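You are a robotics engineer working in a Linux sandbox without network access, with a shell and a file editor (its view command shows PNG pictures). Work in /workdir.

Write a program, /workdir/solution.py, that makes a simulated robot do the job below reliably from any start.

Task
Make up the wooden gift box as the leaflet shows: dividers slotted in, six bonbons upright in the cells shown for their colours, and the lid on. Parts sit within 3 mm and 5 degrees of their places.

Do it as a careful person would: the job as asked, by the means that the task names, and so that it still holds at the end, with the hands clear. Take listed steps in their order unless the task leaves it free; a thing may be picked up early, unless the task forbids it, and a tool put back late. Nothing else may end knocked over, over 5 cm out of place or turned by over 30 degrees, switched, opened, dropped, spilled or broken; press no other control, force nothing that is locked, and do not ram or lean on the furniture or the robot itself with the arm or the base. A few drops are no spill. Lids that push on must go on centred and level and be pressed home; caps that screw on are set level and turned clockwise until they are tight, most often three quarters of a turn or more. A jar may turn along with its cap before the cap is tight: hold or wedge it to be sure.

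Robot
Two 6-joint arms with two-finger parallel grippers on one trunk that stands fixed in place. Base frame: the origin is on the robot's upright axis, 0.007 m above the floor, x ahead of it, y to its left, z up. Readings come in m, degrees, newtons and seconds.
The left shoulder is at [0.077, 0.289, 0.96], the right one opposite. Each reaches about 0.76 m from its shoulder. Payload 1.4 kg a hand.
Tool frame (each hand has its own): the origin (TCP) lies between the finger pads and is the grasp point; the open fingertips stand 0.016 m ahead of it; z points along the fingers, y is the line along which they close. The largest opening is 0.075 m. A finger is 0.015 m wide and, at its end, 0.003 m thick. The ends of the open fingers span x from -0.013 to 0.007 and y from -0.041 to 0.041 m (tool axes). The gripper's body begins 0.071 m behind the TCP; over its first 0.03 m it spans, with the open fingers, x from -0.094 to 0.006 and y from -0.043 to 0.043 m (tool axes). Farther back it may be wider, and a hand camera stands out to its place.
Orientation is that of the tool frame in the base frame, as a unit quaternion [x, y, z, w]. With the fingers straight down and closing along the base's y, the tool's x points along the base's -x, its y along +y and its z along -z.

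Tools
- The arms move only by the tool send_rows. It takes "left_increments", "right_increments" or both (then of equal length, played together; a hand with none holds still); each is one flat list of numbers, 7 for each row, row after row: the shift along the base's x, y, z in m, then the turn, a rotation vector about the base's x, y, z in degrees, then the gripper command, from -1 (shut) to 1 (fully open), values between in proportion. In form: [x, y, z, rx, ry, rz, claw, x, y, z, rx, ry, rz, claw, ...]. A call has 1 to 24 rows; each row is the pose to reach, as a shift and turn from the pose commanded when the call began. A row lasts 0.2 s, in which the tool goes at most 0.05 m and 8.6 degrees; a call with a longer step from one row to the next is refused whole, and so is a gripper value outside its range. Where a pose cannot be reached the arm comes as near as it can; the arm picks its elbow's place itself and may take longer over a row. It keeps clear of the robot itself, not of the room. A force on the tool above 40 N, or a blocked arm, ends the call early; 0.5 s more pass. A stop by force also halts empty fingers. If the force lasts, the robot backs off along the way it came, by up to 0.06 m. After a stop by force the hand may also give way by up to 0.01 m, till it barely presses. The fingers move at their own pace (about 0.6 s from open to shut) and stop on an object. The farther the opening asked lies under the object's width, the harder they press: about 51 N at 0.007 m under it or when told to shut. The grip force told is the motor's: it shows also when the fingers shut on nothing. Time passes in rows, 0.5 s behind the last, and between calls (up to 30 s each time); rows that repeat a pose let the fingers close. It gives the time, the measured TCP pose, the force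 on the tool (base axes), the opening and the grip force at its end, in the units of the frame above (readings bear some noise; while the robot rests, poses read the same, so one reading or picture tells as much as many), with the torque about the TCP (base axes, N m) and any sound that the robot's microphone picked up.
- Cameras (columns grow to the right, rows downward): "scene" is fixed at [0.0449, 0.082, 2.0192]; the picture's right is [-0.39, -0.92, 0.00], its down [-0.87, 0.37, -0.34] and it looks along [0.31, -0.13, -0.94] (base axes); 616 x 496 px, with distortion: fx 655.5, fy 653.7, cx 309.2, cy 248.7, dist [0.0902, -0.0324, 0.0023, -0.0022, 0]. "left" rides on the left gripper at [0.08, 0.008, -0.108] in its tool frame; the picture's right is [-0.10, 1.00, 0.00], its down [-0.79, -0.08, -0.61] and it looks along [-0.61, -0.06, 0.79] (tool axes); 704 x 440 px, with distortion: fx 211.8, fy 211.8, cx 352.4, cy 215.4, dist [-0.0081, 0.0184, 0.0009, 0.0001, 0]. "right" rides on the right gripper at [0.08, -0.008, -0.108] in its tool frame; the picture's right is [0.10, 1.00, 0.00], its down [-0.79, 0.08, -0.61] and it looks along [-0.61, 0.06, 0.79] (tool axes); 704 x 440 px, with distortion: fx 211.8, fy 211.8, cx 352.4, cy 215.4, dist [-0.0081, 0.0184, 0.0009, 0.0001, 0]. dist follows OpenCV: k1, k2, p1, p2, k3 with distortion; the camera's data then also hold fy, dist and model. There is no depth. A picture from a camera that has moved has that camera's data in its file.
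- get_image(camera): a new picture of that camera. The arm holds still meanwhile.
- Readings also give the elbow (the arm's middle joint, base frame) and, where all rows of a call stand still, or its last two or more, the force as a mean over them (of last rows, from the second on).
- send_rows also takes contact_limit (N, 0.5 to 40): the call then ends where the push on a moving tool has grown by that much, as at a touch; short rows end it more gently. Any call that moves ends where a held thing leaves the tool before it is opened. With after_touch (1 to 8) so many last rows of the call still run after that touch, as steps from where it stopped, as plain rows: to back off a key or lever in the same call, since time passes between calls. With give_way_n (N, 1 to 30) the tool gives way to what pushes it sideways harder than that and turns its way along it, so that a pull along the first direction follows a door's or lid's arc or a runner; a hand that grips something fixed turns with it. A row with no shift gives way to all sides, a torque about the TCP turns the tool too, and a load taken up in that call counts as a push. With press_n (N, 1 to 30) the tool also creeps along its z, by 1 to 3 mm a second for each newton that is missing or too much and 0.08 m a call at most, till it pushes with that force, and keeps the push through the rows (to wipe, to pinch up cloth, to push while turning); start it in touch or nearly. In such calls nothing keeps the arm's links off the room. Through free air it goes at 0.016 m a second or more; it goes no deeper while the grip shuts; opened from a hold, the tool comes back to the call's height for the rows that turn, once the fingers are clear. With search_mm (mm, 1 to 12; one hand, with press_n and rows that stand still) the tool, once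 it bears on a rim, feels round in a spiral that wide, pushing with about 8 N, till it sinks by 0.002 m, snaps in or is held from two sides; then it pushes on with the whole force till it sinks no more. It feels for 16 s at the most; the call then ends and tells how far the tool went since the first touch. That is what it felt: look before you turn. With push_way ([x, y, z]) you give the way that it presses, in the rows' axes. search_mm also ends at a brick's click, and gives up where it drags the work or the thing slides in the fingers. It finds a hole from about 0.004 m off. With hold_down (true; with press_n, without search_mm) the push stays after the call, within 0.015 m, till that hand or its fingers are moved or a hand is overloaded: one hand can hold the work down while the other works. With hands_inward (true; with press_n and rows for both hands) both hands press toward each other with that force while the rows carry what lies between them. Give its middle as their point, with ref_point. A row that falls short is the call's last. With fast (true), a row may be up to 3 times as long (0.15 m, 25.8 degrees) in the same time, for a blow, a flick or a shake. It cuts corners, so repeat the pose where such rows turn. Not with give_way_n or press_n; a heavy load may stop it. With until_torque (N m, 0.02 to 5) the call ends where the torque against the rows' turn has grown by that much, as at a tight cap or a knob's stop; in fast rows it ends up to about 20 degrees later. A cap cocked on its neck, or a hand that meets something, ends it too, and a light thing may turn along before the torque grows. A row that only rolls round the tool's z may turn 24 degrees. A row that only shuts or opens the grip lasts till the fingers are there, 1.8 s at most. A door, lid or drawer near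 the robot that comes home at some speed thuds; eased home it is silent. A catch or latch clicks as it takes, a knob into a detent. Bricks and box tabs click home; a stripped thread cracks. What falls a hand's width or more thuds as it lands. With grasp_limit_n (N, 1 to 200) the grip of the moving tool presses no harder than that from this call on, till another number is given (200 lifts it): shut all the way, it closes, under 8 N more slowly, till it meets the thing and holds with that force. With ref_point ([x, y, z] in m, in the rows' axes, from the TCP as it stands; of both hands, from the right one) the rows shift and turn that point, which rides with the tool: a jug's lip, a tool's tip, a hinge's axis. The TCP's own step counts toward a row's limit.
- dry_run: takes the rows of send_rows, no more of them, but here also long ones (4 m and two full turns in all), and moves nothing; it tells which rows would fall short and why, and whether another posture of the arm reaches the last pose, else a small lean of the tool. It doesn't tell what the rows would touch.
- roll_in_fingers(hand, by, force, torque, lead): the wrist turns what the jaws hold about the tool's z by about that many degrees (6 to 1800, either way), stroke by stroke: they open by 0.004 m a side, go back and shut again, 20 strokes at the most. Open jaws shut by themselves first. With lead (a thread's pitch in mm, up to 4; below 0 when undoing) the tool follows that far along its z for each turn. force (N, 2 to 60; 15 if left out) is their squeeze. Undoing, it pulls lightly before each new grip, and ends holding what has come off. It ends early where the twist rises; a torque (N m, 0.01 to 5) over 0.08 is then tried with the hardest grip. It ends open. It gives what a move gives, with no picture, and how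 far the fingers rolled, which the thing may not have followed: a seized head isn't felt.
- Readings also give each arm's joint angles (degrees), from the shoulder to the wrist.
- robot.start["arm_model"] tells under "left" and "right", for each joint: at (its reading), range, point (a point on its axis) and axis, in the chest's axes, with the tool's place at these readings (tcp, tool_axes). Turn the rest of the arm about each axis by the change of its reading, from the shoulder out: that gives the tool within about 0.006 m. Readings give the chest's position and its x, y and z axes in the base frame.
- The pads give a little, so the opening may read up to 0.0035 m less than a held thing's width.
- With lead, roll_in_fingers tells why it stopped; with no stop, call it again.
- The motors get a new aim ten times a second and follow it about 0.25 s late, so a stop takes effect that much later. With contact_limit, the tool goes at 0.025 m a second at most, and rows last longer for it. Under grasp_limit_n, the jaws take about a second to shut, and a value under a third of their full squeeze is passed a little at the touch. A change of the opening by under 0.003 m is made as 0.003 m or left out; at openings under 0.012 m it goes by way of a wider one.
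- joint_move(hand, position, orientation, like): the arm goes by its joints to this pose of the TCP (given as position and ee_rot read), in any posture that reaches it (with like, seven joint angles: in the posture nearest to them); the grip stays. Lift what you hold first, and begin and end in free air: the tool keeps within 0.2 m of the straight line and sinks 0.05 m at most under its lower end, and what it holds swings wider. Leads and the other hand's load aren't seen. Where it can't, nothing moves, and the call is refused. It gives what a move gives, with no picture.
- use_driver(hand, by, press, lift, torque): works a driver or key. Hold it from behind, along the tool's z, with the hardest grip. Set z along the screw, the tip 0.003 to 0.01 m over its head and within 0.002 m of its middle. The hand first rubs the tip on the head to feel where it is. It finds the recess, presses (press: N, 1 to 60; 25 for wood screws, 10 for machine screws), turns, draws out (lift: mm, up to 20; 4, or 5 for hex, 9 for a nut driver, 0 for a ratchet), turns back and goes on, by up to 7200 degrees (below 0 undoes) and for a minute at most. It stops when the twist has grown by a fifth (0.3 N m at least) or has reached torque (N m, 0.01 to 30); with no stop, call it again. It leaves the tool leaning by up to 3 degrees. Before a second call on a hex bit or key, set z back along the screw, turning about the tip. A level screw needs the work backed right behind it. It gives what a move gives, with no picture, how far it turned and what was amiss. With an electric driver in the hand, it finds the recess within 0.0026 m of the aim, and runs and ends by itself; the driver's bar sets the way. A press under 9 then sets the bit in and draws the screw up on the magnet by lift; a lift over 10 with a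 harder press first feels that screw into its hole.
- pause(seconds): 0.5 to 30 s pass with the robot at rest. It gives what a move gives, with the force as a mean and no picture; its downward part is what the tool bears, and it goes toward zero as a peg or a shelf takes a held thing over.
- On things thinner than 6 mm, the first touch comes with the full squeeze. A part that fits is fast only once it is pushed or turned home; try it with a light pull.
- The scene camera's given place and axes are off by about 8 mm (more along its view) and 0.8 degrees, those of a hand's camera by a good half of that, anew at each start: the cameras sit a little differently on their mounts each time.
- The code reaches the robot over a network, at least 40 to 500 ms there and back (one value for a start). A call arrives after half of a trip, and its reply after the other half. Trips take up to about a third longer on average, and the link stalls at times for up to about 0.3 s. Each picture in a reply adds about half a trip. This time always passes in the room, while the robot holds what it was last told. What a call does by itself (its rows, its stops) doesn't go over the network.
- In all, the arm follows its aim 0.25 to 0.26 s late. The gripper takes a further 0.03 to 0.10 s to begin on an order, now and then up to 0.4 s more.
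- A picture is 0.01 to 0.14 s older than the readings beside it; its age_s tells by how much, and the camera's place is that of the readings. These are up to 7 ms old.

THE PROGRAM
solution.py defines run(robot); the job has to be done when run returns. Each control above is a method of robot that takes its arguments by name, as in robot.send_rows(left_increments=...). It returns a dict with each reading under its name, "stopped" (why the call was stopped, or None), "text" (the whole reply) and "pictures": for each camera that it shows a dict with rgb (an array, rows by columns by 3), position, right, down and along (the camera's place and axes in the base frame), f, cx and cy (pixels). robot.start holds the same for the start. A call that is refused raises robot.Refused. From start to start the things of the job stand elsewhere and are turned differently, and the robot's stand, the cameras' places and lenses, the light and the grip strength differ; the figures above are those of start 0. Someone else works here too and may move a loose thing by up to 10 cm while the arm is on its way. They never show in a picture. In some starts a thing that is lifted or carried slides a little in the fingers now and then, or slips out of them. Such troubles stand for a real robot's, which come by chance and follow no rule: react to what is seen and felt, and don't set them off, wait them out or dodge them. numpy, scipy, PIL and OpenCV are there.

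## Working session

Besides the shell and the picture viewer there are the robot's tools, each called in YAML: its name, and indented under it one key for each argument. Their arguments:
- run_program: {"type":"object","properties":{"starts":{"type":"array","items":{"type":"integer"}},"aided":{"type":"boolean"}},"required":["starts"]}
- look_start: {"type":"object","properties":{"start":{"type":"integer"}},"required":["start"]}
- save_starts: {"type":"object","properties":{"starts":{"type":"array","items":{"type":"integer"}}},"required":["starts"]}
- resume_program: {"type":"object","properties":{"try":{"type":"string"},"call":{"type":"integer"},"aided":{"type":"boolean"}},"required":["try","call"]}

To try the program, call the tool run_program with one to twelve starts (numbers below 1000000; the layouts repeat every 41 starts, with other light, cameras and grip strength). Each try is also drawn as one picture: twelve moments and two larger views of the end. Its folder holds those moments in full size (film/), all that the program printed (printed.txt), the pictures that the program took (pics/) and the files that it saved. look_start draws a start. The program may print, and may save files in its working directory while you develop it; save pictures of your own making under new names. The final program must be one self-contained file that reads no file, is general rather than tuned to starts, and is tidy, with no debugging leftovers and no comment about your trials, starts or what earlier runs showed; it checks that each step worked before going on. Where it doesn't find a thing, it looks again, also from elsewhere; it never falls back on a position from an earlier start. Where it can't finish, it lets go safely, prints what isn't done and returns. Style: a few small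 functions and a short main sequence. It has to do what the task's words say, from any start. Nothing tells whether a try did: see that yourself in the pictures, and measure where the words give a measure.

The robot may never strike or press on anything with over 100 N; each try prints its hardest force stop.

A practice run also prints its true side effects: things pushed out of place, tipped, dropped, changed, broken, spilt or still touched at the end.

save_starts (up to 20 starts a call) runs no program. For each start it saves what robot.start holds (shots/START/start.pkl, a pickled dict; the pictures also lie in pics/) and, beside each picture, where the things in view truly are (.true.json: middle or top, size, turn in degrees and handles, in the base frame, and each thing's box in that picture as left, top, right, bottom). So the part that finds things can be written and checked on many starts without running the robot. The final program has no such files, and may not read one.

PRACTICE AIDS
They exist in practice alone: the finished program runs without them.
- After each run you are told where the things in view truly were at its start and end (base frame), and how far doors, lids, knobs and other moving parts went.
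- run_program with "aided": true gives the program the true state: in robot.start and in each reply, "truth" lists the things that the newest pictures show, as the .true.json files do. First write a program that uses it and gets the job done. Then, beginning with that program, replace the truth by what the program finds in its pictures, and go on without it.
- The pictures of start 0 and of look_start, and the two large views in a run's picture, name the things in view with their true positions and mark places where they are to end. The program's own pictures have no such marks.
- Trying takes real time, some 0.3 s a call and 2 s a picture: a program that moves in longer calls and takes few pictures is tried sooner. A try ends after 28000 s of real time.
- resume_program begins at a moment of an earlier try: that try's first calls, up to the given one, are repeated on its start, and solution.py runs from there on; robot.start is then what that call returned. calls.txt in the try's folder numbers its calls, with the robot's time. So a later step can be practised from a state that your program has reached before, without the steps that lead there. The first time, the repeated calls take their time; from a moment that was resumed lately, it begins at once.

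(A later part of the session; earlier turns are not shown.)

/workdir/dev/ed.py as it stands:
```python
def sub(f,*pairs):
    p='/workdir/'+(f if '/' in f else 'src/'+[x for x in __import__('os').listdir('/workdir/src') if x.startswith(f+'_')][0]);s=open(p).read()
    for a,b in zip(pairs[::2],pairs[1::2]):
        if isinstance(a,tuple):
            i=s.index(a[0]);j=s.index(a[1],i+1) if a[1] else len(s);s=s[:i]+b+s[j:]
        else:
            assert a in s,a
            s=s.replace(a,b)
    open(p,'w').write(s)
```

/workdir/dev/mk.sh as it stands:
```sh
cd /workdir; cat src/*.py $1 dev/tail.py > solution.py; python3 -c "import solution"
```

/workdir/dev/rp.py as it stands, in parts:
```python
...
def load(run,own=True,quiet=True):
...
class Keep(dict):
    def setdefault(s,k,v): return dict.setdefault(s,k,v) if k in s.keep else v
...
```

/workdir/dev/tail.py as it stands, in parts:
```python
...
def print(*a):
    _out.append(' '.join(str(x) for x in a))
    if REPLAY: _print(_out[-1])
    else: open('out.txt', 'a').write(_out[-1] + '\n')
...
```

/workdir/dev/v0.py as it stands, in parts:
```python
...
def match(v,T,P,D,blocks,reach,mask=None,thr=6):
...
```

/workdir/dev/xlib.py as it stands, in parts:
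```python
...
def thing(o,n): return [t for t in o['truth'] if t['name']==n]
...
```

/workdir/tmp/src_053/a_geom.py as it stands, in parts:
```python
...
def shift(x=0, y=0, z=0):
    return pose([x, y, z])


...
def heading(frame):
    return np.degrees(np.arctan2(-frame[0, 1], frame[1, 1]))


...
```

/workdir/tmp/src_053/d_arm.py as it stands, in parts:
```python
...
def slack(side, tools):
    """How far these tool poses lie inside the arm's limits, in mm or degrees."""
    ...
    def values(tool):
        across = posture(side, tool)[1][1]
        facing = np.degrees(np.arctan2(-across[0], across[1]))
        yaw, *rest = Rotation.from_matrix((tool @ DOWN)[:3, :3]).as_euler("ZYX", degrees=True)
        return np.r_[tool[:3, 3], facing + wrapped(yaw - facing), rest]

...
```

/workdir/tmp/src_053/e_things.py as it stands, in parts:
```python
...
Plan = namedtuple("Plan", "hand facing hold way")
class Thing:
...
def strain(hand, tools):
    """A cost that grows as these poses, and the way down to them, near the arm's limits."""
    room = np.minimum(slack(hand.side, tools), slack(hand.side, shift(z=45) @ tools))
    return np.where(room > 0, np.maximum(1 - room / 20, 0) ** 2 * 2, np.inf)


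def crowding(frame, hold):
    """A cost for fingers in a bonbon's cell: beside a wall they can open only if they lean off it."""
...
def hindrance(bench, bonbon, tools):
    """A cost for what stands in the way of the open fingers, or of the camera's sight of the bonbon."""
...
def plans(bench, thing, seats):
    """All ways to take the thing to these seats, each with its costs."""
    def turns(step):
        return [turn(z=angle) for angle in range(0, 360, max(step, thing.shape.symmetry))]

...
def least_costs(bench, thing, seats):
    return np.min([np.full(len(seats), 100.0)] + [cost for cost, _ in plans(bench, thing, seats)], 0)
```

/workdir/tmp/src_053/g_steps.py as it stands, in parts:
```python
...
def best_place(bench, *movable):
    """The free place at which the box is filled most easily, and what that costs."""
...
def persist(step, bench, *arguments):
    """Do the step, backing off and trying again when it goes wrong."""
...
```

run_program:
  starts: [267,268,269,270,271,272,273,274,275,276,277,278]
  aided: true

```text
start 267: the program ran to its end; ended at 1078 s after 483 calls; force stops 0; side effects: none; picture: runs/053_start267/film.png
truly, at the start (base frame, m): wooden gift box middle [0.373, 0.094, 0.755], turned 37.0 degrees; long divider middle [0.317, 0.327, 0.756], turned 3.0 degrees; short divider middle [0.319, 0.287, 0.756], turned 3.0 degrees; short divider middle [0.322, 0.247, 0.756], turned 3.0 degrees; brown bonbon middle [0.235, -0.054, 0.752], turned 90.0 degrees; purple bonbon middle [0.293, -0.055, 0.752], turned 90.0 degrees; green bonbon middle [0.292, -0.113, 0.752], turned 90.0 degrees; orange bonbon middle [0.351, -0.055, 0.752], turned 90.0 degrees; pink bonbon middle [0.35, -0.113, 0.752], turned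 90.0 degrees; white bonbon middle [0.408, -0.113, 0.752], turned 90.0 degrees; gift box lid middle [0.5, 0.276, 0.749], turned -90.0 degrees; bonbon dish middle [0.322, -0.084, 0.739], turned -90.0 degrees; yellow bonbon middle [0.234, -0.112, 0.752], turned 90.0 degrees; blue bonbon middle [0.409, -0.055, 0.752], turned 90.0 degrees; slat rack middle [0.319, 0.287, 0.744], turned -87.0 degrees; gift box leaflet middle [0.696, 0.055, 0.868], turned -83.0 degrees
truly, at the end (base frame, m): wooden gift box middle [0.359, 0.095, 0.755], turned 37.0 degrees; gift box lid middle [0.359, 0.094, 0.783], turned 37.0 degrees; slat rack middle [0.319, 0.287, 0.744], turned -87.0 degrees; yellow bonbon middle [0.235, -0.112, 0.752], turned 90.0 degrees; bonbon dish middle [0.322, -0.084, 0.739], turned -90.0 degrees; blue bonbon middle [0.409, -0.055, 0.752], turned 90.0 degrees
 hand): the held thing left the tool; the commanded pose is now the measured one
END calls 483 pics 154 t 1077.8 cpu 107

start 268: the program ran to its end; ended at 966 s after 360 calls; force stops 0; side effects: none; picture: runs/053_start268/film.png
truly, at the start (base frame, m): wooden gift box middle [0.462, -0.053, 0.766], turned 89.0 degrees; long divider middle [0.427, 0.164, 0.767], turned 0.0 degrees; short divider middle [0.428, 0.124, 0.767], turned 0.0 degrees; short divider middle [0.428, 0.084, 0.767], turned 0.0 degrees; brown bonbon middle [0.409, -0.187, 0.762], turned 86.0 degrees; purple bonbon middle [0.466, -0.191, 0.762], turned 86.0 degrees; green bonbon middle [0.463, -0.249, 0.762], turned 86.0 degrees; orange bonbon middle [0.524, -0.195, 0.762], turned 86.0 degrees; pink bonbon middle [0.521, -0.253, 0.762], turned 86.0 degrees; white bonbon middle [0.578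, -0.256, 0.762], turned 86.0 degrees; gift box lid middle [0.647, 0.104, 0.76], turned -109.0 degrees; yellow bonbon middle [0.405, -0.245, 0.762], turned 86.0 degrees; slat rack middle [0.428, 0.124, 0.755], turned -90.0 degrees
truly, at the end (base frame, m): wooden gift box middle [0.458, -0.042, 0.766], turned 89.0 degrees; gift box lid middle [0.459, -0.042, 0.793], turned -91.0 degrees; yellow bonbon middle [0.405, -0.245, 0.762], turned 86.0 degrees; bonbon dish middle [0.493, -0.222, 0.75], turned -94.0 degrees; slat rack middle [0.428, 0.122, 0.755], turned -91.0 degrees; blue bonbon middle [0.582, -0.199, 0.762], turned 86.0 degrees
END calls 360 pics 118 t 965.6 cpu 76

start 269: the program ran to its end; ended at 459 s after 198 calls; force stops 0; side effects: none; picture: runs/053_start269/film.png
truly, at the start (base frame, m): wooden gift box middle [0.307, 0.037, 0.764], turned 96.0 degrees; long divider middle [0.309, 0.276, 0.765], turned 4.0 degrees; short divider middle [0.312, 0.236, 0.765], turned 4.0 degrees; short divider middle [0.314, 0.197, 0.765], turned 4.0 degrees; brown bonbon middle [0.363, -0.125, 0.761], turned 97.0 degrees; purple bonbon middle [0.42, -0.118, 0.761], turned 97.0 degrees; green bonbon middle [0.427, -0.175, 0.761], turned 97.0 degrees; orange bonbon middle [0.478, -0.111, 0.761], turned 97.0 degrees; pink bonbon middle [0.485, -0.168, 0.761], turned 97.0 degrees; white bonbon middle [0.542, -0.161, 0.761], turned 97.0 degrees; gift box lid middle [0.495, 0.096, 0.759], turned -97.0 degrees; yellow bonbon middle [0.37, -0.182, 0.761], turned 97.0 degrees; slat rack middle [0.312, 0.236, 0.753], turned -86.0 degrees; bonbon dish middle [0.452, -0.143, 0.748], turned -83.0 degrees; blue bonbon middle [0.535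, -0.104, 0.761], turned 97.0 degrees
truly, at the end (base frame, m): wooden gift box middle [0.299, 0.045, 0.764], turned 96.0 degrees; long divider middle [0.299, 0.045, 0.758], turned -84.0 degrees; short divider middle [0.301, 0.023, 0.758], turned 6.0 degrees; short divider middle [0.296, 0.067, 0.758], turned 6.0 degrees; brown bonbon middle [0.275, 0.042, 0.762], turned 12.0 degrees; purple bonbon middle [0.42, -0.118, 0.761], turned 97.0 degrees; green bonbon middle [0.271, 0.088, 0.762], turned -169.0 degrees; orange bonbon middle [0.478, -0.111, 0.761], turned 97.0 degrees; pink bonbon middle [0.485, -0.168, 0.761], turned 97.0 degrees; white bonbon middle [0.542, -0.161, 0.761], turned 97.0 degrees; gift box lid middle [0.495, 0.096, 0.759], turned -97.0 degrees; slat rack middle [0.311, 0.237, 0.753], turned -87.0 degrees; yellow bonbon middle [0.37, -0.182, 0.761], turned 97.0 degrees; bonbon dish middle [0.452, -0.143, 0.748], turned -83.0 degrees; price rail middle [0.58, 0.628, 0.77], turned 3.0 degrees; cross brace middle [0.577, 0.674, 0.776], turned 3.0 degrees
n place: brown bonbon, pink bonbon, orange bonbon, white bonbon, purple bonbon, lid
END calls 198 pics 71 t 458.8 cpu 86

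start 270: the program ran to its end; ended at 1082 s after 445 calls; force stops 0; side effects: none; picture: runs/053_start270/film.png
truly, at the start (base frame, m): wooden gift box middle [0.501, 0.01, 0.754], turned 69.0 degrees; long divider middle [0.471, 0.229, 0.755], turned -15.0 degrees; short divider middle [0.46, 0.191, 0.755], turned -15.0 degrees; short divider middle [0.45, 0.152, 0.755], turned -15.0 degrees; brown bonbon middle [0.413, -0.167, 0.751], turned 94.0 degrees; purple bonbon middle [0.471, -0.163, 0.751], turned 94.0 degrees; green bonbon middle [0.475, -0.221, 0.751], turned 94.0 degrees; orange bonbon middle [0.529, -0.159, 0.751], turned 94.0 degrees; pink bonbon middle [0.533, -0.217, 0.751], turned 94.0 degrees; white bonbon middle [0.591, -0.213, 0.751], turned 94.0 degrees; gift box lid middle [0.649, 0.111, 0.749], turned 83.0 degrees; yellow bonbon middle [0.417, -0.225, 0.751], turned 94.0 degrees; slat rack middle [0.46, 0.191, 0.743], turned -105.0 degrees; bonbon dish middle [0.502, -0.19, 0.738], turned -86.0 degrees
truly, at the end (base frame, m): wooden gift box middle [0.446, -0.011, 0.754], turned 75.0 degrees; gift box lid middle [0.447, -0.011, 0.782], turned 75.0 degrees; yellow bonbon middle [0.417, -0.225, 0.751], turned 94.0 degrees; slat rack middle [0.46, 0.189, 0.743], turned -105.0 degrees; bonbon dish middle [0.502, -0.19, 0.738], turned -86.0 degrees; blue bonbon middle [0.587, -0.155, 0.751], turned 94.0 degrees
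END calls 445 pics 143 t 1082.2 cpu 87

start 271: the program ran to its end; ended at 994 s after 400 calls; force stops 0; side effects: none; picture: runs/053_start271/film.png
truly, at the start (base frame, m): wooden gift box middle [0.558, 0.009, 0.76], turned -7.0 degrees; long divider middle [0.34, 0.176, 0.761], turned -19.0 degrees; short divider middle [0.327, 0.138, 0.761], turned -19.0 degrees; short divider middle [0.314, 0.1, 0.761], turned -19.0 degrees; brown bonbon middle [0.418, -0.139, 0.756], turned 84.0 degrees; purple bonbon middle [0.476, -0.145, 0.756], turned 84.0 degrees; green bonbon middle [0.47, -0.202, 0.756], turned 84.0 degrees; orange bonbon middle [0.534, -0.15, 0.756], turned 84.0 degrees; pink bonbon middle [0.528, -0.208, 0.756], turned 84.0 degrees; white bonbon middle [0.586, -0.214, 0.756], turned 84.0 degrees; gift box lid middle [0.567, 0.193, 0.754], turned -91.0 degrees; slat rack middle [0.327, 0.138, 0.749], turned -109.0 degrees; yellow bonbon middle [0.412, -0.197, 0.756], turned 84.0 degrees; bonbon dish middle [0.502, -0.176, 0.744], turned -96.0 degrees
truly, at the end (base frame, m): wooden gift box middle [0.432, 0.0, 0.76], turned -18.0 degrees; gift box lid middle [0.432, -0.001, 0.788], turned -18.0 degrees; yellow bonbon middle [0.412, -0.197, 0.756], turned 84.0 degrees; slat rack middle [0.327, 0.138, 0.749], turned -109.0 degrees; bonbon dish middle [0.502, -0.176, 0.744], turned -96.0 degrees; price rail middle [0.657, 0.571, 0.766], turned 1.0 degrees; blue bonbon middle [0.591, -0.156, 0.756], turned 84.0 degrees; cross brace middle [0.656, 0.617, 0.772], turned 1.0 degrees
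END calls 400 pics 128 t 994.0 cpu 109

start 272: the program ran to its end; ended at 728 s after 339 calls; force stops 0; side effects: none; picture: runs/053_start272/film.png
truly, at the start (base frame, m): wooden gift box middle [0.377, 0.028, 0.767], turned -89.0 degrees; long divider middle [0.308, 0.261, 0.768], turned 24.0 degrees; short divider middle [0.324, 0.224, 0.768], turned 24.0 degrees; short divider middle [0.34, 0.187, 0.768], turned 24.0 degrees; brown bonbon middle [0.394, -0.117, 0.764], turned 97.0 degrees; purple bonbon middle [0.452, -0.11, 0.764], turned 97.0 degrees; green bonbon middle [0.458, -0.167, 0.764], turned 97.0 degrees; orange bonbon middle [0.509, -0.103, 0.764], turned 97.0 degrees; pink bonbon middle [0.516, -0.161, 0.764], turned 97.0 degrees; white bonbon middle [0.573, -0.154, 0.764], turned 97.0 degrees; gift box lid middle [0.511, 0.15, 0.761], turned -66.0 degrees; slat rack middle [0.324, 0.224, 0.756], turned -66.0 degrees; yellow bonbon middle [0.401, -0.174, 0.764], turned 97.0 degrees; bonbon dish middle [0.484, -0.135, 0.751], turned -83.0 degrees; blue bonbon middle [0.567, -0.097, 0.764], turned 97.0 degrees
truly, at the end (base frame, m): wooden gift box middle [0.363, 0.038, 0.767], turned -88.0 degrees; gift box lid middle [0.363, 0.038, 0.795], turned -88.0 degrees; slat rack middle [0.324, 0.225, 0.756], turned -66.0 degrees; yellow bonbon middle [0.401, -0.174, 0.764], turned 97.0 degrees; bonbon dish middle [0.484, -0.135, 0.751], turned -83.0 degrees; price rail middle [0.585, 0.65, 0.773], turned 7.0 degrees; cross brace middle [0.58, 0.696, 0.779], turned 7.0 degrees
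END calls 339 pics 116 t 727.5 cpu 86

start 273: the program ran to its end; ended at 790 s after 374 calls; force stops 0; side effects: none; picture: runs/053_start273/film.png
truly, at the start (base frame, m): wooden gift box middle [0.415, -0.099, 0.76], turned -2.0 degrees; long divider middle [0.405, 0.142, 0.761], turned -25.0 degrees; short divider middle [0.388, 0.106, 0.761], turned -25.0 degrees; short divider middle [0.371, 0.07, 0.761], turned -25.0 degrees; brown bonbon middle [0.339, -0.264, 0.757], turned 84.0 degrees; purple bonbon middle [0.397, -0.271, 0.757], turned 84.0 degrees; green bonbon middle [0.391, -0.329, 0.757], turned 84.0 degrees; orange bonbon middle [0.455, -0.277, 0.757], turned 84.0 degrees; pink bonbon middle [0.448, -0.335, 0.757], turned 84.0 degrees; white bonbon middle [0.506, -0.341, 0.757], turned 84.0 degrees; gift box lid middle [0.599, -0.091, 0.755], turned 62.0 degrees; yellow bonbon middle [0.333, -0.322, 0.757], turned 84.0 degrees; bonbon dish middle [0.423, -0.303, 0.744], turned -96.0 degrees; blue bonbon middle [0.512, -0.284, 0.757], turned 84.0 degrees; slat rack middle [0.388, 0.106, 0.749], turned -115.0 degrees
truly, at the end (base frame, m): wooden gift box middle [0.385, -0.094, 0.76], turned -5.0 degrees; long divider middle [0.386, -0.094, 0.754], turned -5.0 degrees; short divider middle [0.363, -0.092, 0.754], turned -94.0 degrees; short divider middle [0.408, -0.096, 0.754], turned 85.0 degrees; brown bonbon middle [0.387, -0.073, 0.758], turned 167.0 degrees; purple bonbon middle [0.339, -0.113, 0.758], turned 77.0 degrees; green bonbon middle [0.433, -0.075, 0.758], turned 77.0 degrees; orange bonbon middle [0.429, -0.12, 0.758], turned 77.0 degrees; pink bonbon middle [0.344, -0.068, 0.758], turned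 77.0 degrees; white bonbon middle [0.385, -0.115, 0.758], turned 162.0 degrees; gift box lid middle [0.386, -0.093, 0.788], turned -4.0 degrees; yellow bonbon middle [0.333, -0.322, 0.757], turned 84.0 degrees; bonbon dish middle [0.423, -0.303, 0.744], turned -96.0 degrees; blue bonbon middle [0.512, -0.284, 0.757], turned 84.0 degrees; slat rack middle [0.387, 0.105, 0.749], turned -116.0 degrees
Trying again: the box is not where it was
END calls 374 pics 131 t 789.9 cpu 92

start 274: the program ran to its end; ended at 889 s after 364 calls; force stops 0; side effects: none; picture: runs/053_start274/film.png
truly, at the start (base frame, m): wooden gift box middle [0.432, 0.064, 0.761], turned 104.0 degrees; long divider middle [0.527, 0.332, 0.762], turned 28.0 degrees; short divider middle [0.546, 0.297, 0.762], turned 28.0 degrees; short divider middle [0.565, 0.261, 0.762], turned 28.0 degrees; brown bonbon middle [0.438, -0.137, 0.758], turned 105.0 degrees; purple bonbon middle [0.494, -0.121, 0.758], turned 105.0 degrees; green bonbon middle [0.509, -0.178, 0.758], turned 105.0 degrees; orange bonbon middle [0.55, -0.106, 0.758], turned 105.0 degrees; pink bonbon middle [0.565, -0.162, 0.758], turned 105.0 degrees; white bonbon middle [0.621, -0.147, 0.758], turned 105.0 degrees; gift box lid middle [0.59, 0.078, 0.755], turned 88.0 degrees; yellow bonbon middle [0.453, -0.193, 0.758], turned 105.0 degrees; slat rack middle [0.546, 0.297, 0.75], turned -62.0 degrees
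truly, at the end (base frame, m): wooden gift box middle [0.422, 0.075, 0.761], turned 103.0 degrees; gift box lid middle [0.422, 0.076, 0.789], turned 103.0 degrees; slat rack middle [0.546, 0.298, 0.75], turned -62.0 degrees; yellow bonbon middle [0.453, -0.193, 0.758], turned 105.0 degrees; bonbon dish middle [0.529, -0.142, 0.745], turned -75.0 degrees
END calls 364 pics 122 t 888.7 cpu 71

start 275: the program ran to its end; ended at 1275 s after 563 calls; force stops 0; side effects: none; picture: runs/053_start275/film.png
truly, at the start (base frame, m): wooden gift box middle [0.46, 0.113, 0.76], turned 129.0 degrees; long divider middle [0.488, 0.343, 0.761], turned 16.0 degrees; short divider middle [0.499, 0.305, 0.761], turned 16.0 degrees; short divider middle [0.51, 0.267, 0.761], turned 16.0 degrees; brown bonbon middle [0.454, -0.083, 0.756], turned 92.0 degrees; purple bonbon middle [0.512, -0.081, 0.756], turned 92.0 degrees; green bonbon middle [0.513, -0.139, 0.756], turned 92.0 degrees; orange bonbon middle [0.569, -0.079, 0.756], turned 92.0 degrees; pink bonbon middle [0.571, -0.137, 0.756], turned 92.0 degrees; white bonbon middle [0.629, -0.135, 0.756], turned 92.0 degrees; gift box lid middle [0.639, 0.259, 0.754], turned -93.0 degrees; slat rack middle [0.499, 0.305, 0.749], turned -74.0 degrees; yellow bonbon middle [0.455, -0.141, 0.756], turned 92.0 degrees
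truly, at the end (base frame, m): wooden gift box middle [0.41, 0.102, 0.76], turned 77.0 degrees; gift box lid middle [0.411, 0.102, 0.787], turned -103.0 degrees; slat rack middle [0.499, 0.308, 0.749], turned -74.0 degrees; yellow bonbon middle [0.455, -0.141, 0.756], turned 92.0 degrees; bonbon dish middle [0.541, -0.109, 0.744], turned -88.0 degrees
END calls 563 pics 187 t 1275.0 cpu 111

start 276: the program ran to its end; ended at 861 s after 371 calls; force stops 0; side effects: none; picture: runs/053_start276/film.png
truly, at the start (base frame, m): wooden gift box middle [0.393, 0.025, 0.75], turned 18.0 degrees; long divider middle [0.289, 0.291, 0.751], turned -6.0 degrees; short divider middle [0.285, 0.252, 0.751], turned -6.0 degrees; short divider middle [0.281, 0.212, 0.751], turned -6.0 degrees; brown bonbon middle [0.273, -0.135, 0.747], turned 91.0 degrees; purple bonbon middle [0.331, -0.133, 0.747], turned 91.0 degrees; green bonbon middle [0.332, -0.191, 0.747], turned 91.0 degrees; orange bonbon middle [0.389, -0.132, 0.747], turned 91.0 degrees; pink bonbon middle [0.39, -0.19, 0.747], turned 91.0 degrees; white bonbon middle [0.448, -0.189, 0.747], turned 91.0 degrees; gift box lid middle [0.46, 0.282, 0.744], turned -121.0 degrees; slat rack middle [0.285, 0.252, 0.739], turned -96.0 degrees; yellow bonbon middle [0.274, -0.193, 0.747], turned 91.0 degrees; bonbon dish middle [0.361, -0.162, 0.734], turned -89.0 degrees; blue bonbon middle [0.447, -0.131, 0.747], turned 91.0 degrees; gift box leaflet middle [0.681, 0.057, 0.863], turned -90.0 degrees
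truly, at the end (base frame, m): wooden gift box middle [0.38, 0.032, 0.75], turned 17.0 degrees; gift box lid middle [0.38, 0.031, 0.778], turned -163.0 degrees; slat rack middle [0.286, 0.254, 0.739], turned -95.0 degrees; yellow bonbon middle [0.274, -0.193, 0.747], turned 91.0 degrees; bonbon dish middle [0.361, -0.162, 0.734], turned -89.0 degrees; blue bonbon middle [0.447, -0.131, 0.747], turned 91.0 degrees; price rail middle [0.569, 0.623, 0.756], turned 2.0 degrees; cross brace middle [0.568, 0.669, 0.762], turned 2.0 degrees; header sign middle [0.566, 0.715, 0.775], turned 2.0 degrees
END calls 371 pics 121 t 861.0 cpu 85

start 277: the program ran to its end; ended at 812 s after 383 calls; force stops 0; side effects: none; picture: runs/053_start277/film.png
truly, at the start (base frame, m): wooden gift box middle [0.46, 0.11, 0.758], turned -169.0 degrees; long divider middle [0.344, 0.286, 0.759], turned -27.0 degrees; short divider middle [0.326, 0.251, 0.759], turned -27.0 degrees; short divider middle [0.308, 0.215, 0.759], turned -27.0 degrees; brown bonbon middle [0.334, -0.027, 0.755], turned 90.0 degrees; purple bonbon middle [0.392, -0.027, 0.755], turned 90.0 degrees; green bonbon middle [0.392, -0.085, 0.755], turned 90.0 degrees; orange bonbon middle [0.45, -0.027, 0.755], turned 90.0 degrees; pink bonbon middle [0.45, -0.085, 0.755], turned 90.0 degrees; white bonbon middle [0.508, -0.085, 0.755], turned 90.0 degrees; gift box lid middle [0.492, 0.391, 0.752], turned 97.0 degrees; slat rack middle [0.326, 0.251, 0.747], turned -117.0 degrees; yellow bonbon middle [0.334, -0.085, 0.755], turned 90.0 degrees; bonbon dish middle [0.421, -0.056, 0.742], turned -90.0 degrees; blue bonbon middle [0.508, -0.027, 0.755], turned 90.0 degrees; gift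 box leaflet middle [0.721, 0.174, 0.871], turned -93.0 degrees
truly, at the end (base frame, m): wooden gift box middle [0.449, 0.114, 0.758], turned -170.0 degrees; gift box lid middle [0.449, 0.113, 0.786], turned 10.0 degrees; slat rack middle [0.326, 0.251, 0.747], turned -117.0 degrees; yellow bonbon middle [0.334, -0.085, 0.755], turned 90.0 degrees; bonbon dish middle [0.421, -0.056, 0.742], turned -90.0 degrees; price rail middle [0.574, 0.716, 0.764], turned 3.0 degrees
END calls 383 pics 133 t 812.0 cpu 88

start 278: the program ran to its end; ended at 830 s after 341 calls; force stops 0; side effects: none; picture: runs/053_start278/film.png
truly, at the start (base frame, m): wooden gift box middle [0.581, -0.023, 0.76], turned -126.0 degrees; long divider middle [0.409, 0.084, 0.761], turned 12.0 degrees; short divider middle [0.418, 0.045, 0.761], turned 12.0 degrees; short divider middle [0.426, 0.006, 0.761], turned 12.0 degrees; brown bonbon middle [0.317, -0.197, 0.757], turned 93.0 degrees; purple bonbon middle [0.375, -0.194, 0.757], turned 93.0 degrees; green bonbon middle [0.378, -0.251, 0.757], turned 93.0 degrees; orange bonbon middle [0.433, -0.19, 0.757], turned 93.0 degrees; pink bonbon middle [0.436, -0.248, 0.757], turned 93.0 degrees; white bonbon middle [0.494, -0.244, 0.757], turned 93.0 degrees; gift box lid middle [0.535, 0.198, 0.754], turned -98.0 degrees; yellow bonbon middle [0.32, -0.255, 0.757], turned 93.0 degrees; bonbon dish middle [0.405, -0.221, 0.744], turned -87.0 degrees; slat rack middle [0.418, 0.045, 0.749], turned -78.0 degrees; blue bonbon middle [0.491, -0.187, 0.757], turned 93.0 degrees
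truly, at the end (base frame, m): wooden gift box middle [0.384, -0.104, 0.76], turned -178.0 degrees; gift box lid middle [0.383, -0.104, 0.788], turned 2.0 degrees; yellow bonbon middle [0.32, -0.255, 0.757], turned 93.0 degrees; bonbon dish middle [0.405, -0.221, 0.744], turned -87.0 degrees; blue bonbon middle [0.491, -0.187, 0.757], turned 93.0 degrees; slat rack middle [0.417, 0.047, 0.749], turned -77.0 degrees
END calls 341 pics 117 t 829.8 cpu 89
```

```bash
cd /workdir; dev/r 053 | cut -c1-420; echo; sed -n '/PICK.*brown/,$p' runs/053_start269/out.txt | cut -c1-150 | tail -22
```

```text
053_start267 .!left hand was stopped: stopped in row 7 (l#150; CARRY tipped bonbon [248 -57 -93] [ 529 -143 105]; #201reach; .....wh338 3.0/2.5; .sh370 1.2/0.1 TILT4; sh373 0.0/0.1 TILT5; ......sh427 1.2/0.1 TILT4; sh430 0.0/0.1 TILT5; ......li481 0.6/1.0
053_start268 .....pu297 1.7/2.8; .....pu328 1.9/2.8; li357 0.4/1.0
053_start269 !short has slid in fingers#67; .br195 2.1/1.8; Stopping, as no hand can take the brown bonbon to its place.
053_start270 CARRY box [503 10 69] [450 -20 75]; .sh172 0.0/0.7 TILT3; ....wh299 3.3/3.4; .............li442 0.6/1.0
053_start271 CARRY box [547 8 -6] [430 0 -14]; gr157 2.2/3.0; .............li398 0.6/1.0
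053_start272 ....wh257 2.1/2.4; pu283 2.1/1.9; ....wh309 2.1/2.4; pu311 2.0/1.9; li336 0.8/0.0
053_start273 ....wh266 2.1/1.4; pu290 2.2/1.6; .....wh337 2.0/1.5; .!box is not where it was#351; li372 0.7/1.4
053_start274 ......sh310 0.9/1.2 TILT3; ......li362 0.3/1.0
053_start275 CARRY box [460 106 128] [420 80 75]; .br205 2.7/3.1; .....wh350 2.0/1.6; .sh387 6.0/0.4; ...or436 3.2/3.0; .....wh484 3.3/3.6; .......li561 0.4/1.0
053_start276 .....wh281 2.0/1.8; ......wh343 2.0/1.8; .li369 0.7/1.0
053_start277 .....sh258 3.3/0.8; ............li381 1.0/1.0
053_start278 CARRY box [574 -22 53] [390 -90 180]; .br176 2.0/1.7; ....sh287 0.0/0.6 TILT4; ......li338 0.4/1.0

 PICK #159 brown bonbon left at [ 352.1 -129.7  740.5] tilt 15 yaw 1 to yaw -85 roll -8
  #165 brown bonbon [ 2.  -0.9 20.7  0.2  0.4 -0.5] q 0.85 F [ 1 -2  0] z 7.8
  #168 brown bonbon [-1.7 -0.4  3.6 -0.6 -0.   0.3] q 0.83 F [0 1 0] z 5.7
  #170 brown bonbon [-0.9 -1.3  1.7 -0.7  0.  -0.2] q 0.88 F [0 1 1] z 5.8
  #172 brown bonbon [-1.4  0.2  0.2 -0.6  0.  -0.4] q 0.86 F [ 0 -2  1] z 6.2
  #180 [-1.5  2.  46.  -0.2  1.2 -0.1] T[-0.2  1.4 45.5] 1 q 0.99 0.61 slid [-0.1  1.8  0.1] F0 w28.1
  #182 [-0.9  0.9 51.   0.1  0.1 -0.2] T[-0.3  0.4 50.5] 0 q 0.99 0.89 slid [-0.1  1.8  0.1] F1 w28.1
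  #184 [-0.2  1.4 22.2  0.1  0.2 -0.2] T[ 0.8  1.3 21.5] 0 q 0.99 0.87 slid [-0.1  1.8  0.1] F1 w28.1
  #186 [-0.   0.6 22.3  0.1  0.1 -0.1] T[ 0.7  0.3 21.5] 0 q 0.99 0.87 slid [-0.1  1.8  0.1] F1 w28.1
  #188 [ 0.  -0.   3.5  0.   0.  -0.1] T[ 1.6 -0.8  0.5] 0 q 0.99 0.78 slid [-0.1  3.3  0.1] F1 w28.1
  #195 box [ -3.  -23.9  54.4  17.8   5.9 -91.1] q 0.92 F [-1  1 -1] z 0.2
 SEAT #195 brown bonbon 2.1 [ 1.1 -2.3] T[ 0.5 -1.7  0.5] 0 0.95
Stopping, as no hand can take the brown bonbon to its place. Not in place: brown bonbon, pink bonbon, orange bonbon, white bonbon, purple bonbon, lid
END calls 198 pics 71 t 458.8 cpu 86
```

```bash
cd /workdir/dev; cat t108.py; timeout 200 python3 t108.py 053 049 045 | tail -30
```

```text
import glob,re,sys,numpy as np
np.set_printoptions(precision=1,suppress=True,linewidth=200)
arr=lambda s:np.array([float(x) for x in s.split()])
F={};FI={};W=[]
for d in sorted(d for a in sys.argv[1:] for d in glob.glob(f'/workdir/runs/{a}*')):
    last={};first={}
    out=open(d+'/out.txt').read()
    for m in re.finditer(r'SEAT #(\d+) (\w+) bonbon ([\d.]+) \[(.*?)\] T\[(.*?)\] (\d+)',out):
        if int(m[6])>5: continue
        x=(float(m[3]),np.linalg.norm(arr(m[5])[:2]),*(arr(m[4])-arr(m[5])[:2]));last[m[2]]=x;first.setdefault(m[2],x)
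    for k in last: F.setdefault(k,[]).append(last[k]);FI.setdefault(k,[]).append(first[k])
    if len(last)==6: W.append(max(x[1] for x in last.values()))
for k in F:
    a,b=np.array(F[k]),np.array(FI[k]);print(k,len(a),'first true',np.percentile(b[:,1],[50,90]),np.sort(b[:,1])[-3:],'last true',np.sort(a[:,1])[-4:],'meas',a[np.argsort(a[:,1])[-4:],0],'true-meas %.2f sd %.2f'%((a[:,1]-a[:,0]).mean(),(a[:,1]-a[:,0]).std()))
print(np.sort(W))
green 31 first true [1.  1.8] [2.2 2.8 3. ] last true [1.6 1.6 1.6 2.2] meas [1.  1.9 0.4 1.4] true-meas 0.20 sd 0.40
brown 30 first true [1.4 2.4] [2.8 3.1 3.2] last true [1.8 1.8 2.  3.2] meas [2.1 0.5 1.2 2.1] true-meas 0.23 sd 0.50
pink 29 first true [0.8 1.4] [1.5 2.1 2.3] last true [1.4 1.5 2.1 2.5] meas [0.4 0.6 1.  1.6] true-meas 0.13 sd 0.44
orange 29 first true [1.4 2.1] [2.2 2.4 2.4] last true [2.  2.1 2.4 2.4] meas [1.4 1.6 1.9 1.3] true-meas 0.19 sd 0.43
white 28 first true [1.2 2.7] [3.3 3.4 4.5] last true [2.1 2.1 2.1 2.4] meas [2.3 1.  1.8 2.1] true-meas 0.03 sd 0.43
purple 28 first true [1.5 2.4] [2.5 2.5 2.8] last true [2.4 2.5 2.5 2.8] meas [1.8 2.3 2.  1.9] true-meas 0.34 sd 0.45
[1.3 1.3 1.4 1.5 1.5 1.6 1.6 1.6 1.7 1.7 1.8 1.8 1.8 2.  2.  2.  2.1 2.1 2.1 2.1 2.1 2.2 2.4 2.4 2.5 2.5 2.8 3.2]
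```

```bash
cd /workdir/dev; cat > t123.py <<'EOF'
import glob,re,sys,numpy as np
np.set_printoptions(precision=1,suppress=True,linewidth=200)
arr=lambda s:np.array([float(x) for x in s.split()])
R=[]
for d in sorted(d for a in sys.argv[1:] for d in glob.glob(f'/workdir/runs/{a}*')):
    cur=None
    for l in open(d+'/out.txt'):
        m=re.match(r' PICK #(\d+) (\w+) bonbon (\w+) .* tilt (\S+) yaw \S+ to yaw (\S+) roll (\S+)',l)
        if m: cur=dict(run=d[14:17]+'_'+d[-3:],col=m[2],hand=m[3],tilt=float(m[4]),yaw=float(m[5]),roll=float(m[6]))
        m=re.match(r'  #(\d+) \[(.*?)\] T\[(.*?)\] (\d+) .*slid \[(.*?)\] F(\S+) w(\S+)',l)
        if m and cur: cur.update(n=int(m[1]),est=arr(m[2])[:3],t0=arr(m[3]),slid=arr(m[5])[1],w=float(m[7]))
        m=re.match(r' SEAT #(\d+) (\w+) bonbon ([\d.]+) \[(.*?)\] T\[(.*?)\] (\d+)',l)
        if m and cur and m[2]==cur['col'] and 't0' in cur: cur.update(meas=float(m[3]),t1=arr(m[5]));R.append(cur);cur=None
if __name__=='__main__':
    for mid in (0,1):
        for rolled in (0,1):
            S=[r for r in R if (r['col'] in('white','brown'))==mid and (abs(r['roll'])>1)==rolled]
            if not S: continue
            sg=np.array([[1,np.sign(r['roll']) or 1,1] for r in S])
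            e,a,b=(np.array([r[k] for r in S])*sg for k in('est','t0','t1'))
            print('mid',mid,'rolled',rolled,len(S),'est',e.mean(0),e.std(0),'before',a.mean(0),a.std(0),'after',b.mean(0)[:2],b.std(0)[:2],'move sd',(b-a).std(0)[:2],'>2:',np.mean([r['meas']>2 for r in S]).round(2))
    for r in R:
        if r['meas']>2.05: print(r['run'],r['n'],r['col'][:2],r['hand'][0],'t%d y%d r%d'%(r['tilt'],r['yaw'],r['roll']),r['est'],r['t0'],r['t1'][:2],'sl',r['slid'],'w',r['w'],r['meas'])
EOF
timeout 100 python3 t123.py 045 049 053 051 050
```

```text
mid 0 rolled 1 151 est [ 0.1 -0.   2.5] [0.4 0.4 0.6] before [ 0.3 -0.1  1.9] [1.1 0.6 1.2] after [0.3 0.2] [1.1 0.7] move sd [0.5 0.8] >2: 0.08
mid 1 rolled 0 75 est [0.  0.1 2.5] [0.4 0.3 0.6] before [0.2 0.  1.9] [1.2 0.5 1.1] after [0.2 0.1] [1.3 0.8] move sd [0.6 0.7] >2: 0.15
mid 1 rolled 1 6 est [0.1 0.2 2.9] [0.2 0.3 0.6] before [0.  0.1 1.8] [1.  0.4 0.9] after [0.1 0.4] [0.9 0.6] move sd [0.7 0.5] >2: 0.17
045_233 160 br r t15 y14 r0 [ 0.1 -0.   3.4] [0.9 0.2 2.5] [ 1.8 -0. ] sl -1.5 w 27.7 2.4
045_234 329 pu r t15 y91 r-8 [-0.4 -0.2  2.6] [1.  0.2 1.5] [ 1.  -1.8] sl 0.9 w 24.1 2.2
045_235 160 br l t15 y-73 r0 [0.3 0.5 3. ] [0.6 0.4 2.5] [ 1.3 -0.8] sl -0.9 w 27.7 2.2
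045_237 240 or r t15 y-1 r-8 [-0.6 -0.4  2.8] [ 1.6 -0.5  0.5] [ 1.6 -0.5] sl -0.5 w 27.8 2.3
045_239 339 pu l t15 y-57 r8 [1.  0.1 1.8] [ 2.2 -0.3  1.5] [1.9 1.1] sl -0.2 w 27.9 2.5
045_241 170 br r t15 y-3 r0 [0.4 0.3 2.6] [-0.6 -0.   3.5] [-2.7  0.8] sl 0.3 w 27.7 2.4
045_241 254 pi r t25 y88 r8 [0.2 0.2 3.2] [2.2 1.  1.5] [ 2.3 -0. ] sl 0.6 w 27.7 2.4
045_241 369 or r t25 y87 r-8 [ 0.3 -0.3  3.7] [1.7 0.4 2.5] [ 1.8 -0.2] sl 5.0 w 28.1 2.1
045_242 263 wh r t15 y1 r0 [ 0.6 -0.4  2.6] [ 4.4 -1.  -0.5] [ 4.4 -1. ] sl 3.4 w 28.3 4.3
049_247 183 br r t15 y74 r0 [ 0.6 -0.2  3. ] [ 1.3 -0.3  1.5] [ 2.3 -0. ] sl 1.5 w 28.1 2.5
049_250 269 wh r t15 y-15 r0 [0.4 0.4 3.5] [3.3 0.2 0.5] [3.3 0.2] sl 3.9 w 27.9 3.3
049_255 157 gr l t25 y8 r8 [0.  0.2 3. ] [-1.8  0.2  4.5] [-2.8  0.3] sl 1.1 w 28.2 2.4
051_259 410 pi r t15 y75 r8 [0.1 0.2 2.9] [ 2.1  0.4 -0.5] [2.1 0.4] sl 1.1 w 27.9 2.1
051_261 230 gr l t10 y46 r8 [ 0.2 -0.3  1.8] [-3.4  0.2  3.5] [-2.7 -0.5] sl 1.8 w 28.3 2.1
051_263 755 pu r t15 y83 r-8 [-0.4 -0.2  2. ] [-3.8  0.2  4.5] [-3.8 -0.8] sl 0.5 w 28.6 3.0
053_267 332 wh r t15 y126 r0 [ 0.5 -0.2  3.5] [ 2.5 -0.3  0.5] [2.2 1.1] sl 1.8 w 28.3 3.0
053_269 188 br l t15 y-85 r-8 [ 0.  -0.   3.5] [ 1.6 -0.8  0.5] [ 0.5 -1.7] sl 3.3 w 28.1 2.1
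053_270 292 wh r t20 y-15 r0 [0.3 0.5 3.1] [3.3 0.7 0.5] [3.3 0.7] sl 5.9 w 28.3 3.3
053_271 149 gr r t15 y-18 r8 [ 0.3 -0.5  1.2] [ 0.9 -0.5 -0.5] [2.2 2. ] sl 0.9 w 27.8 2.2
053_272 250 wh r t20 y2 r0 [-0.7  0.5  2.3] [-2.4  0.3  2.5] [-2.4  0.3] sl 0.4 w 28.1 2.1
053_272 277 pu r t15 y92 r-8 [ 0.6 -0.3  2.9] [ 1.6 -0.1  1.5] [ 1.6 -1.1] sl 0.6 w 27.7 2.1
053_273 260 wh r t15 y84 r0 [0.7 0.3 2. ] [1.3 0.8 1.5] [ 1.4 -0.2] sl 0.9 w 27.5 2.1
053_273 284 pu r t15 y-6 r-8 [ 0.4 -0.   3.1] [1.4 0.8 0.5] [1.4 0.8] sl 2.3 w 27.8 2.2
053_275 199 br r t15 y-14 r0 [-0.2 -0.   3.2] [ 3.  -0.7 -0.5] [ 3.  -0.7] sl 4.1 w 28.2 2.7
```

```bash
cd /workdir/dev; cat > t124.py <<'EOF'
from t123 import *
F={}
for r in R: F.setdefault((r['run'],r['col']),r)
F=list(F.values())
for r in F: d=r['t0']-r['est'];r['d']=(d[0]*.7-d[2]*.7);r['x']=d[0]
cm={}
for c in('green','brown','pink','orange','white','purple'):
    a=np.array([r['x'] for r in F if r['col']==c]);cm[c]=a.mean();print(c,len(a),'%.2f sd %.2f'%(a.mean(),a.std()),end='; ')
G={}
for r in F: G.setdefault((r['run'],r['hand']),[]).append(r['x']-cm[r['col']])
P=np.array([(np.mean(v[:i]),v[i]) for v in G.values() for i in range(1,len(v))]);print('\ncorr',np.corrcoef(P.T)[0,1].round(2),P.std(0))
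EOF
timeout 100 python3 t124.py 045 049 053
```

```text
green 31 0.14 sd 0.80; brown 30 0.22 sd 1.08; pink 29 0.07 sd 0.75; orange 29 0.50 sd 0.86; white 28 0.13 sd 1.39; purple 28 0.82 sd 0.95; 
corr -0.12 [0.6 1. ]
```

```bash
cd /workdir/dev; cat > /tmp/e.py <<'EOF'
from ed import sub
sub('b','''13.95 if colour in ("purple", "brown") else 14.1    #''','''13.97 if colour == "brown" else 14.12    #''')
sub('e',('    facings = turns(90','def best_plan'),'''    facings, frames = turns(90 if thing.home else 15), thing.pose
    if thing.home is bench.box and thing in bench.parts:    # it goes along with the box
        frames = (seats @ inv(thing.seat) @ thing.offset)[..., None, :, :]
    in_hand = [(hand, hand.hold) for hand in bench.hands if hand.held is thing]
    for hand, hold in in_hand or product([hand for hand in bench.hands if not hand.held], thing.holds):
        tools = thing.pose @ facings @ hold.tool
        costs = strain(hand, frames @ facings @ hold.tool) + [hold.cost + abs(heading(t)) / 200 for t in tools]
        if thing.soft and thing.home:
            costs += [crowding(frame, hold) for frame in thing.offset @ facings]
        elif thing.soft:
            costs += hindrance(bench, thing, tools)
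        for way in turns(90):
            cost = (0 if in_hand else costs.min(-1)) + (crowding(thing.seat @ way, hold) if thing.soft else 0)
            if np.min(cost) < np.inf:
                tools = seats @ way @ hold.tool
                yield (cost + strain(hand, tools) - slack(hand.side, tools) / 500,
                       Plan(hand, facings[costs.argmin() % len(facings)], hold, way))


''','''def least_costs(bench, thing, seats):
    return np.min([np.full(len(seats), 100.0)] + [cost for cost, _ in plans(bench, thing, seats)], 0)
''','''def least_costs(bench, thing, seats):
    return np.min([np.full(len(seats), 100.0)] + [cost for cost, _ in plans(bench, thing, seats)], 0)


def is_feasible(bench, part):
    return least_costs(bench, part, np.array([bench.box.pose @ part.seat]))[0] < 100
''')
sub('g','if least_costs(bench, part, [bench.box.pose @ part.seat]) >= 100:','if not is_feasible(bench, part):',
'''        part.done = part.plan is not None and persist(misfit, bench, part) < allowed
''','''        error = persist(misfit, bench, part) if part.plan else np.inf
        part.done = error < allowed or error < 2.7 and not is_feasible(bench, part)
''','(2.5, 2.1, 2.3, 2.5, 2.7, 2.9)','(2.5, 2.2, 2.3, 2.5, 2.7, 2.9)')
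EOF
PYTHONPATH=. python3 /tmp/e.py; cd ..; cat > dev/x9.py <<'EOF'


_ib, _off = insert_bonbon, set()
def insert_bonbon(bench, hand, seat):
    if hand.held.name == 'brown bonbon' and not _off:
        _off.add(1); seat = seat @ shift(x=-3.5)
    _ib(bench, hand, seat)
_feas = is_feasible
_mr = make_room
def is_feasible(bench, part):
    if part.name == 'orange bonbon' and 2 not in _off:
        _off.add(2); persist(carry, bench, bench.box, best_place(bench, bench.box)[1]); bench.mishaps += 1
    return _feas(bench, part)
EOF
sh dev/mk.sh dev/x9.py; grep -A3 -B3 "#201" runs/053_start267/out.txt | cut -c1-170; grep -B4 -A3 "#351" runs/053_start273/out.txt | cut -c1-150; grep "SEAT.*short" runs/053_start275/out.txt runs/053_start277/out.txt | cut -c24-150 | awk '$6>2'
```

```text
  #189 tipped bonbon [ 4.2 -0.2  1.9  0.1 -0.  -0.6] q 0.93 F [0 0 0] z -4.5
  #191 tipped bonbon [ 4.4  0.3  0.   0.1 -0.1 -0.8] q 0.94 F [0 0 0] z -4.7
  #193 tipped bonbon [-1.1  0.4 -0.9  0.1 -0.1 -0.9] q 0.96 F [-2 -1  2] z -4.5
   #201 TEXT ['right hand out of reach, approached as far as the arm can: row 13 (row 13: joint 4 at its end (1 is at the shoulder); short by 0.003 m and 4.0 degrees)', "
 SEEK #202 br [ 527 -149] ('br', [515, -125, 29], '') 1.28 t0 ('T', [506, -124, 748], 0)
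 PICK #202 brown bonbon right at [ 515.  -125.6  738.7] tilt 15 yaw -0 to yaw 126 roll 0
  #206 brown bonbon [-13.2  -2.5  38.1   0.   -0.4   0.1] q 0.94 F [0 0 0] z -4.5
  #342 lid [-6.1  4.1 22.2  0.8  0.9 -0.8] q 0.86 F [-1 -1  2] z 4.4
  #345 lid [-1.8 -0.4  0.4  0.1  0.3 -0.1] q 0.85 F [0 0 1] z 4.4
  #347 lid [-0.9 -1.1  0.3  0.1  0.3 -0.1] q 0.82 F [-2 -1  0] z 4.8
Trying again: the box is not where it was
 BACK #351
  #358 [-4.9 -0.6 21.1 -0.1  1.2 -0.2] T[-5.  -0.4 21.5] 2 q 0.92 0.82 slid [ 0.3 -0.4 -0.2] F-1 w13.2
  #360 [-1.8  1.1 21.1 -0.4  0.8 -0.1] T[-2.1  0.8 21.5] 1 q 0.92 0.80 slid [ 0.4 -0.4 -0.1] F1 w13.2
  #362 [ 2.5  0.9 18.6  5.8 -3.5  0. ] T[ 1.1 -0.9 19.5] 7 q 0.87 0.82 slid [ 0.4 -0.4 -0.1] F1 w13.2
xt: SEAT #387 short divider 6.0 [ 0. -0. -0. -0. -0.  5.] T[-0.1  0.4  0. ] 0 0.00
xt: SEAT #258 short divider 3.3 [-0.   0.   0.  -0.  -0.  -2.8] T[ 0.7 -0.3  0. ] 1 0.00
```

run_program:
  starts: [269,279]
  aided: true

```text
start 269: the program ran to its end; ended at 1045 s after 439 calls; force stops 0; side effects: none; picture: runs/054_start269/film.png
truly, at the start (base frame, m): wooden gift box middle [0.307, 0.037, 0.764], turned 96.0 degrees; long divider middle [0.309, 0.276, 0.765], turned 4.0 degrees; short divider middle [0.312, 0.236, 0.765], turned 4.0 degrees; short divider middle [0.314, 0.197, 0.765], turned 4.0 degrees; brown bonbon middle [0.363, -0.125, 0.761], turned 97.0 degrees; purple bonbon middle [0.42, -0.118, 0.761], turned 97.0 degrees; green bonbon middle [0.427, -0.175, 0.761], turned 97.0 degrees; orange bonbon middle [0.478, -0.111, 0.761], turned 97.0 degrees; pink bonbon middle [0.485, -0.168, 0.761], turned 97.0 degrees; white bonbon middle [0.542, -0.161, 0.761], turned 97.0 degrees; gift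 box lid middle [0.495, 0.096, 0.759], turned -97.0 degrees; yellow bonbon middle [0.37, -0.182, 0.761], turned 97.0 degrees; slat rack middle [0.312, 0.236, 0.753], turned -86.0 degrees; bonbon dish middle [0.452, -0.143, 0.748], turned -83.0 degrees; blue bonbon middle [0.535, -0.104, 0.761], turned 97.0 degrees
truly, at the end (base frame, m): wooden gift box middle [0.301, 0.003, 0.764], turned 105.0 degrees; gift box lid middle [0.301, 0.004, 0.792], turned -75.0 degrees; slat rack middle [0.312, 0.237, 0.753], turned -87.0 degrees; yellow bonbon middle [0.37, -0.182, 0.761], turned 97.0 degrees; bonbon dish middle [0.452, -0.143, 0.748], turned -83.0 degrees; price rail middle [0.58, 0.628, 0.77], turned 3.0 degrees; cross brace middle [0.577, 0.674, 0.776], turned 3.0 degrees; blue bonbon middle [0.535, -0.104, 0.761], turned 97.0 degrees; header sign middle [0.575, 0.72, 0.789], turned 3.0 degrees
END calls 439 pics 140 t 1044.7 cpu 87

start 279: the program ran to its end; ended at 1039 s after 402 calls; force stops 0; side effects: none; picture: runs/054_start279/film.png
truly, at the start (base frame, m): wooden gift box middle [0.339, 0.147, 0.759], turned -178.0 degrees; long divider middle [0.285, 0.333, 0.76], turned -27.0 degrees; short divider middle [0.267, 0.297, 0.76], turned -27.0 degrees; short divider middle [0.249, 0.262, 0.76], turned -27.0 degrees; brown bonbon middle [0.285, -0.06, 0.756], turned 95.0 degrees; purple bonbon middle [0.343, -0.055, 0.756], turned 95.0 degrees; green bonbon middle [0.347, -0.113, 0.756], turned 95.0 degrees; orange bonbon middle [0.4, -0.051, 0.756], turned 95.0 degrees; pink bonbon middle [0.405, -0.108, 0.756], turned 95.0 degrees; white bonbon middle [0.463, -0.104, 0.756], turned 95.0 degrees; gift box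 lid middle [0.47, 0.304, 0.754], turned -96.0 degrees; slat rack middle [0.267, 0.297, 0.748], turned -117.0 degrees; yellow bonbon middle [0.29, -0.118, 0.756], turned 95.0 degrees; gift box leaflet middle [0.678, 0.138, 0.872], turned -94.0 degrees; blue bonbon middle [0.458, -0.046, 0.756], turned 95.0 degrees; bonbon dish middle [0.374, -0.082, 0.743], turned -85.0 degrees
truly, at the end (base frame, m): wooden gift box middle [0.29, 0.159, 0.759], turned -151.0 degrees; gift box lid middle [0.29, 0.158, 0.787], turned -151.0 degrees; slat rack middle [0.266, 0.296, 0.748], turned -117.0 degrees; yellow bonbon middle [0.29, -0.118, 0.756], turned 95.0 degrees; bonbon dish middle [0.374, -0.082, 0.743], turned -85.0 degrees; price rail middle [0.58, 0.666, 0.765], turned 0.0 degrees; cross brace middle [0.58, 0.712, 0.771], turned 0.0 degrees
END calls 402 pics 139 t 1038.8 cpu 103
```

```bash
cd /workdir; dev/b 054 | sed -E 's/(lo|sh)[0-9]+ 0\.[0-9](\/[0-9.]+)?; //g' | cut -c1-520; grep -h "SEAT.*short" runs/053*/out.txt | grep -v "\] [012] 0.00" | cut -c1-90; python3 - <<'EOF'
import pickle
st,L=pickle.load(open('/workdir/runs/053_start267/log.pkl','rb'))
for n in (430,):
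    for t in L[n-1][2]['truth']:
        if 'short' in t['name']: print(t)
EOF
```

```text
054_start269 gr139 1.7/1.5; gr153 1.7/1.5; br185 3.0/2.8; br214 1.3/1.9; gr227 1.7/1.5; br231 1.5/1.9; pi257 0.6/0.3; CARRY box [286 44 96] [290 0 105]; or301 0.7/0.3; gr314 1.7/2.1; br318 1.3/0.9; pi323 0.8/0.3; or326 0.7/0.3; wh354 1.0/1.8; pu381 1.8/2.1; gr394 1.7/2.4; br398 1.3/1.1; pi403 0.8/1.3; or406 0.7/0.9; wh410 1.0/1.1; pu412 1.7/2.1; li436 0.2/1.0
054_start279 gr131 2.1/2.4; br161 5.0/3.6; br188 1.1/0.4; gr198 2.2/2.4; br200 1.1/0.4; pi226 0.5/0.9; CARRY box [327 169 3] [290 170 29]; or269 1.3/1.3; gr279 2.1/2.8; br281 0.5/0.6; pi283 0.9/0.3; or286 1.4/1.3; wh318 1.3/2.0; #346reach; #348reach; pu353 0.5/0.9; gr362 2.0/2.2; br364 1.1/1.1; pi366 0.6/0.7; or369 1.4/1.3; wh374 1.3/0.9; pu378 0.2/0.9; li400 1.6/1.0
 SEAT #370 short divider 1.2 [ 0.  0.  0.  0. -0. -1.] T[-0.1 -0.   0. ] 4 0.00
 SEAT #373 short divider 0.0 [ 0. -0.  0.  0. -0.  0.] T[0.1 0.  0. ] 5 0.00
 SEAT #427 short divider 1.2 [ 0.  0.  0.  0.  0. -1.] T[-0.1 -0.   0. ] 4 0.00
 SEAT #430 short divider 0.0 [ 0.  0.  0. -0.  0.  0.] T[0.1 0.  0. ] 5 0.00
 SEAT #172 short divider 0.0 [ 0.  0.  0.  0.  0. -0.] T[ 0.3 -0.6  0. ] 3 0.00
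 SEAT #310 short divider 0.9 [ 0.  -0.   0.  -0.   0.   0.8] T[-1.1 -0.4  0. ] 3 0.00
 SEAT #287 short divider 0.0 [ 0.  0.  0.  0. -0.  0.] T[-0.6 -0.2  0. ] 4 0.00
{'name': 'short divider', 'centre': [0.34, 0.083, 0.749], 'size': [0.086, 0.003, 0.018], 'yaw': -55.0, 'tilt': 4, 'foot_top_z': [0.74, 0.758]}
{'name': 'short divider', 'centre': [0.376, 0.109, 0.749], 'size': [0.086, 0.003, 0.018], 'yaw': -53.0, 'tilt': 5, 'foot_top_z': [0.74, 0.758]}
```

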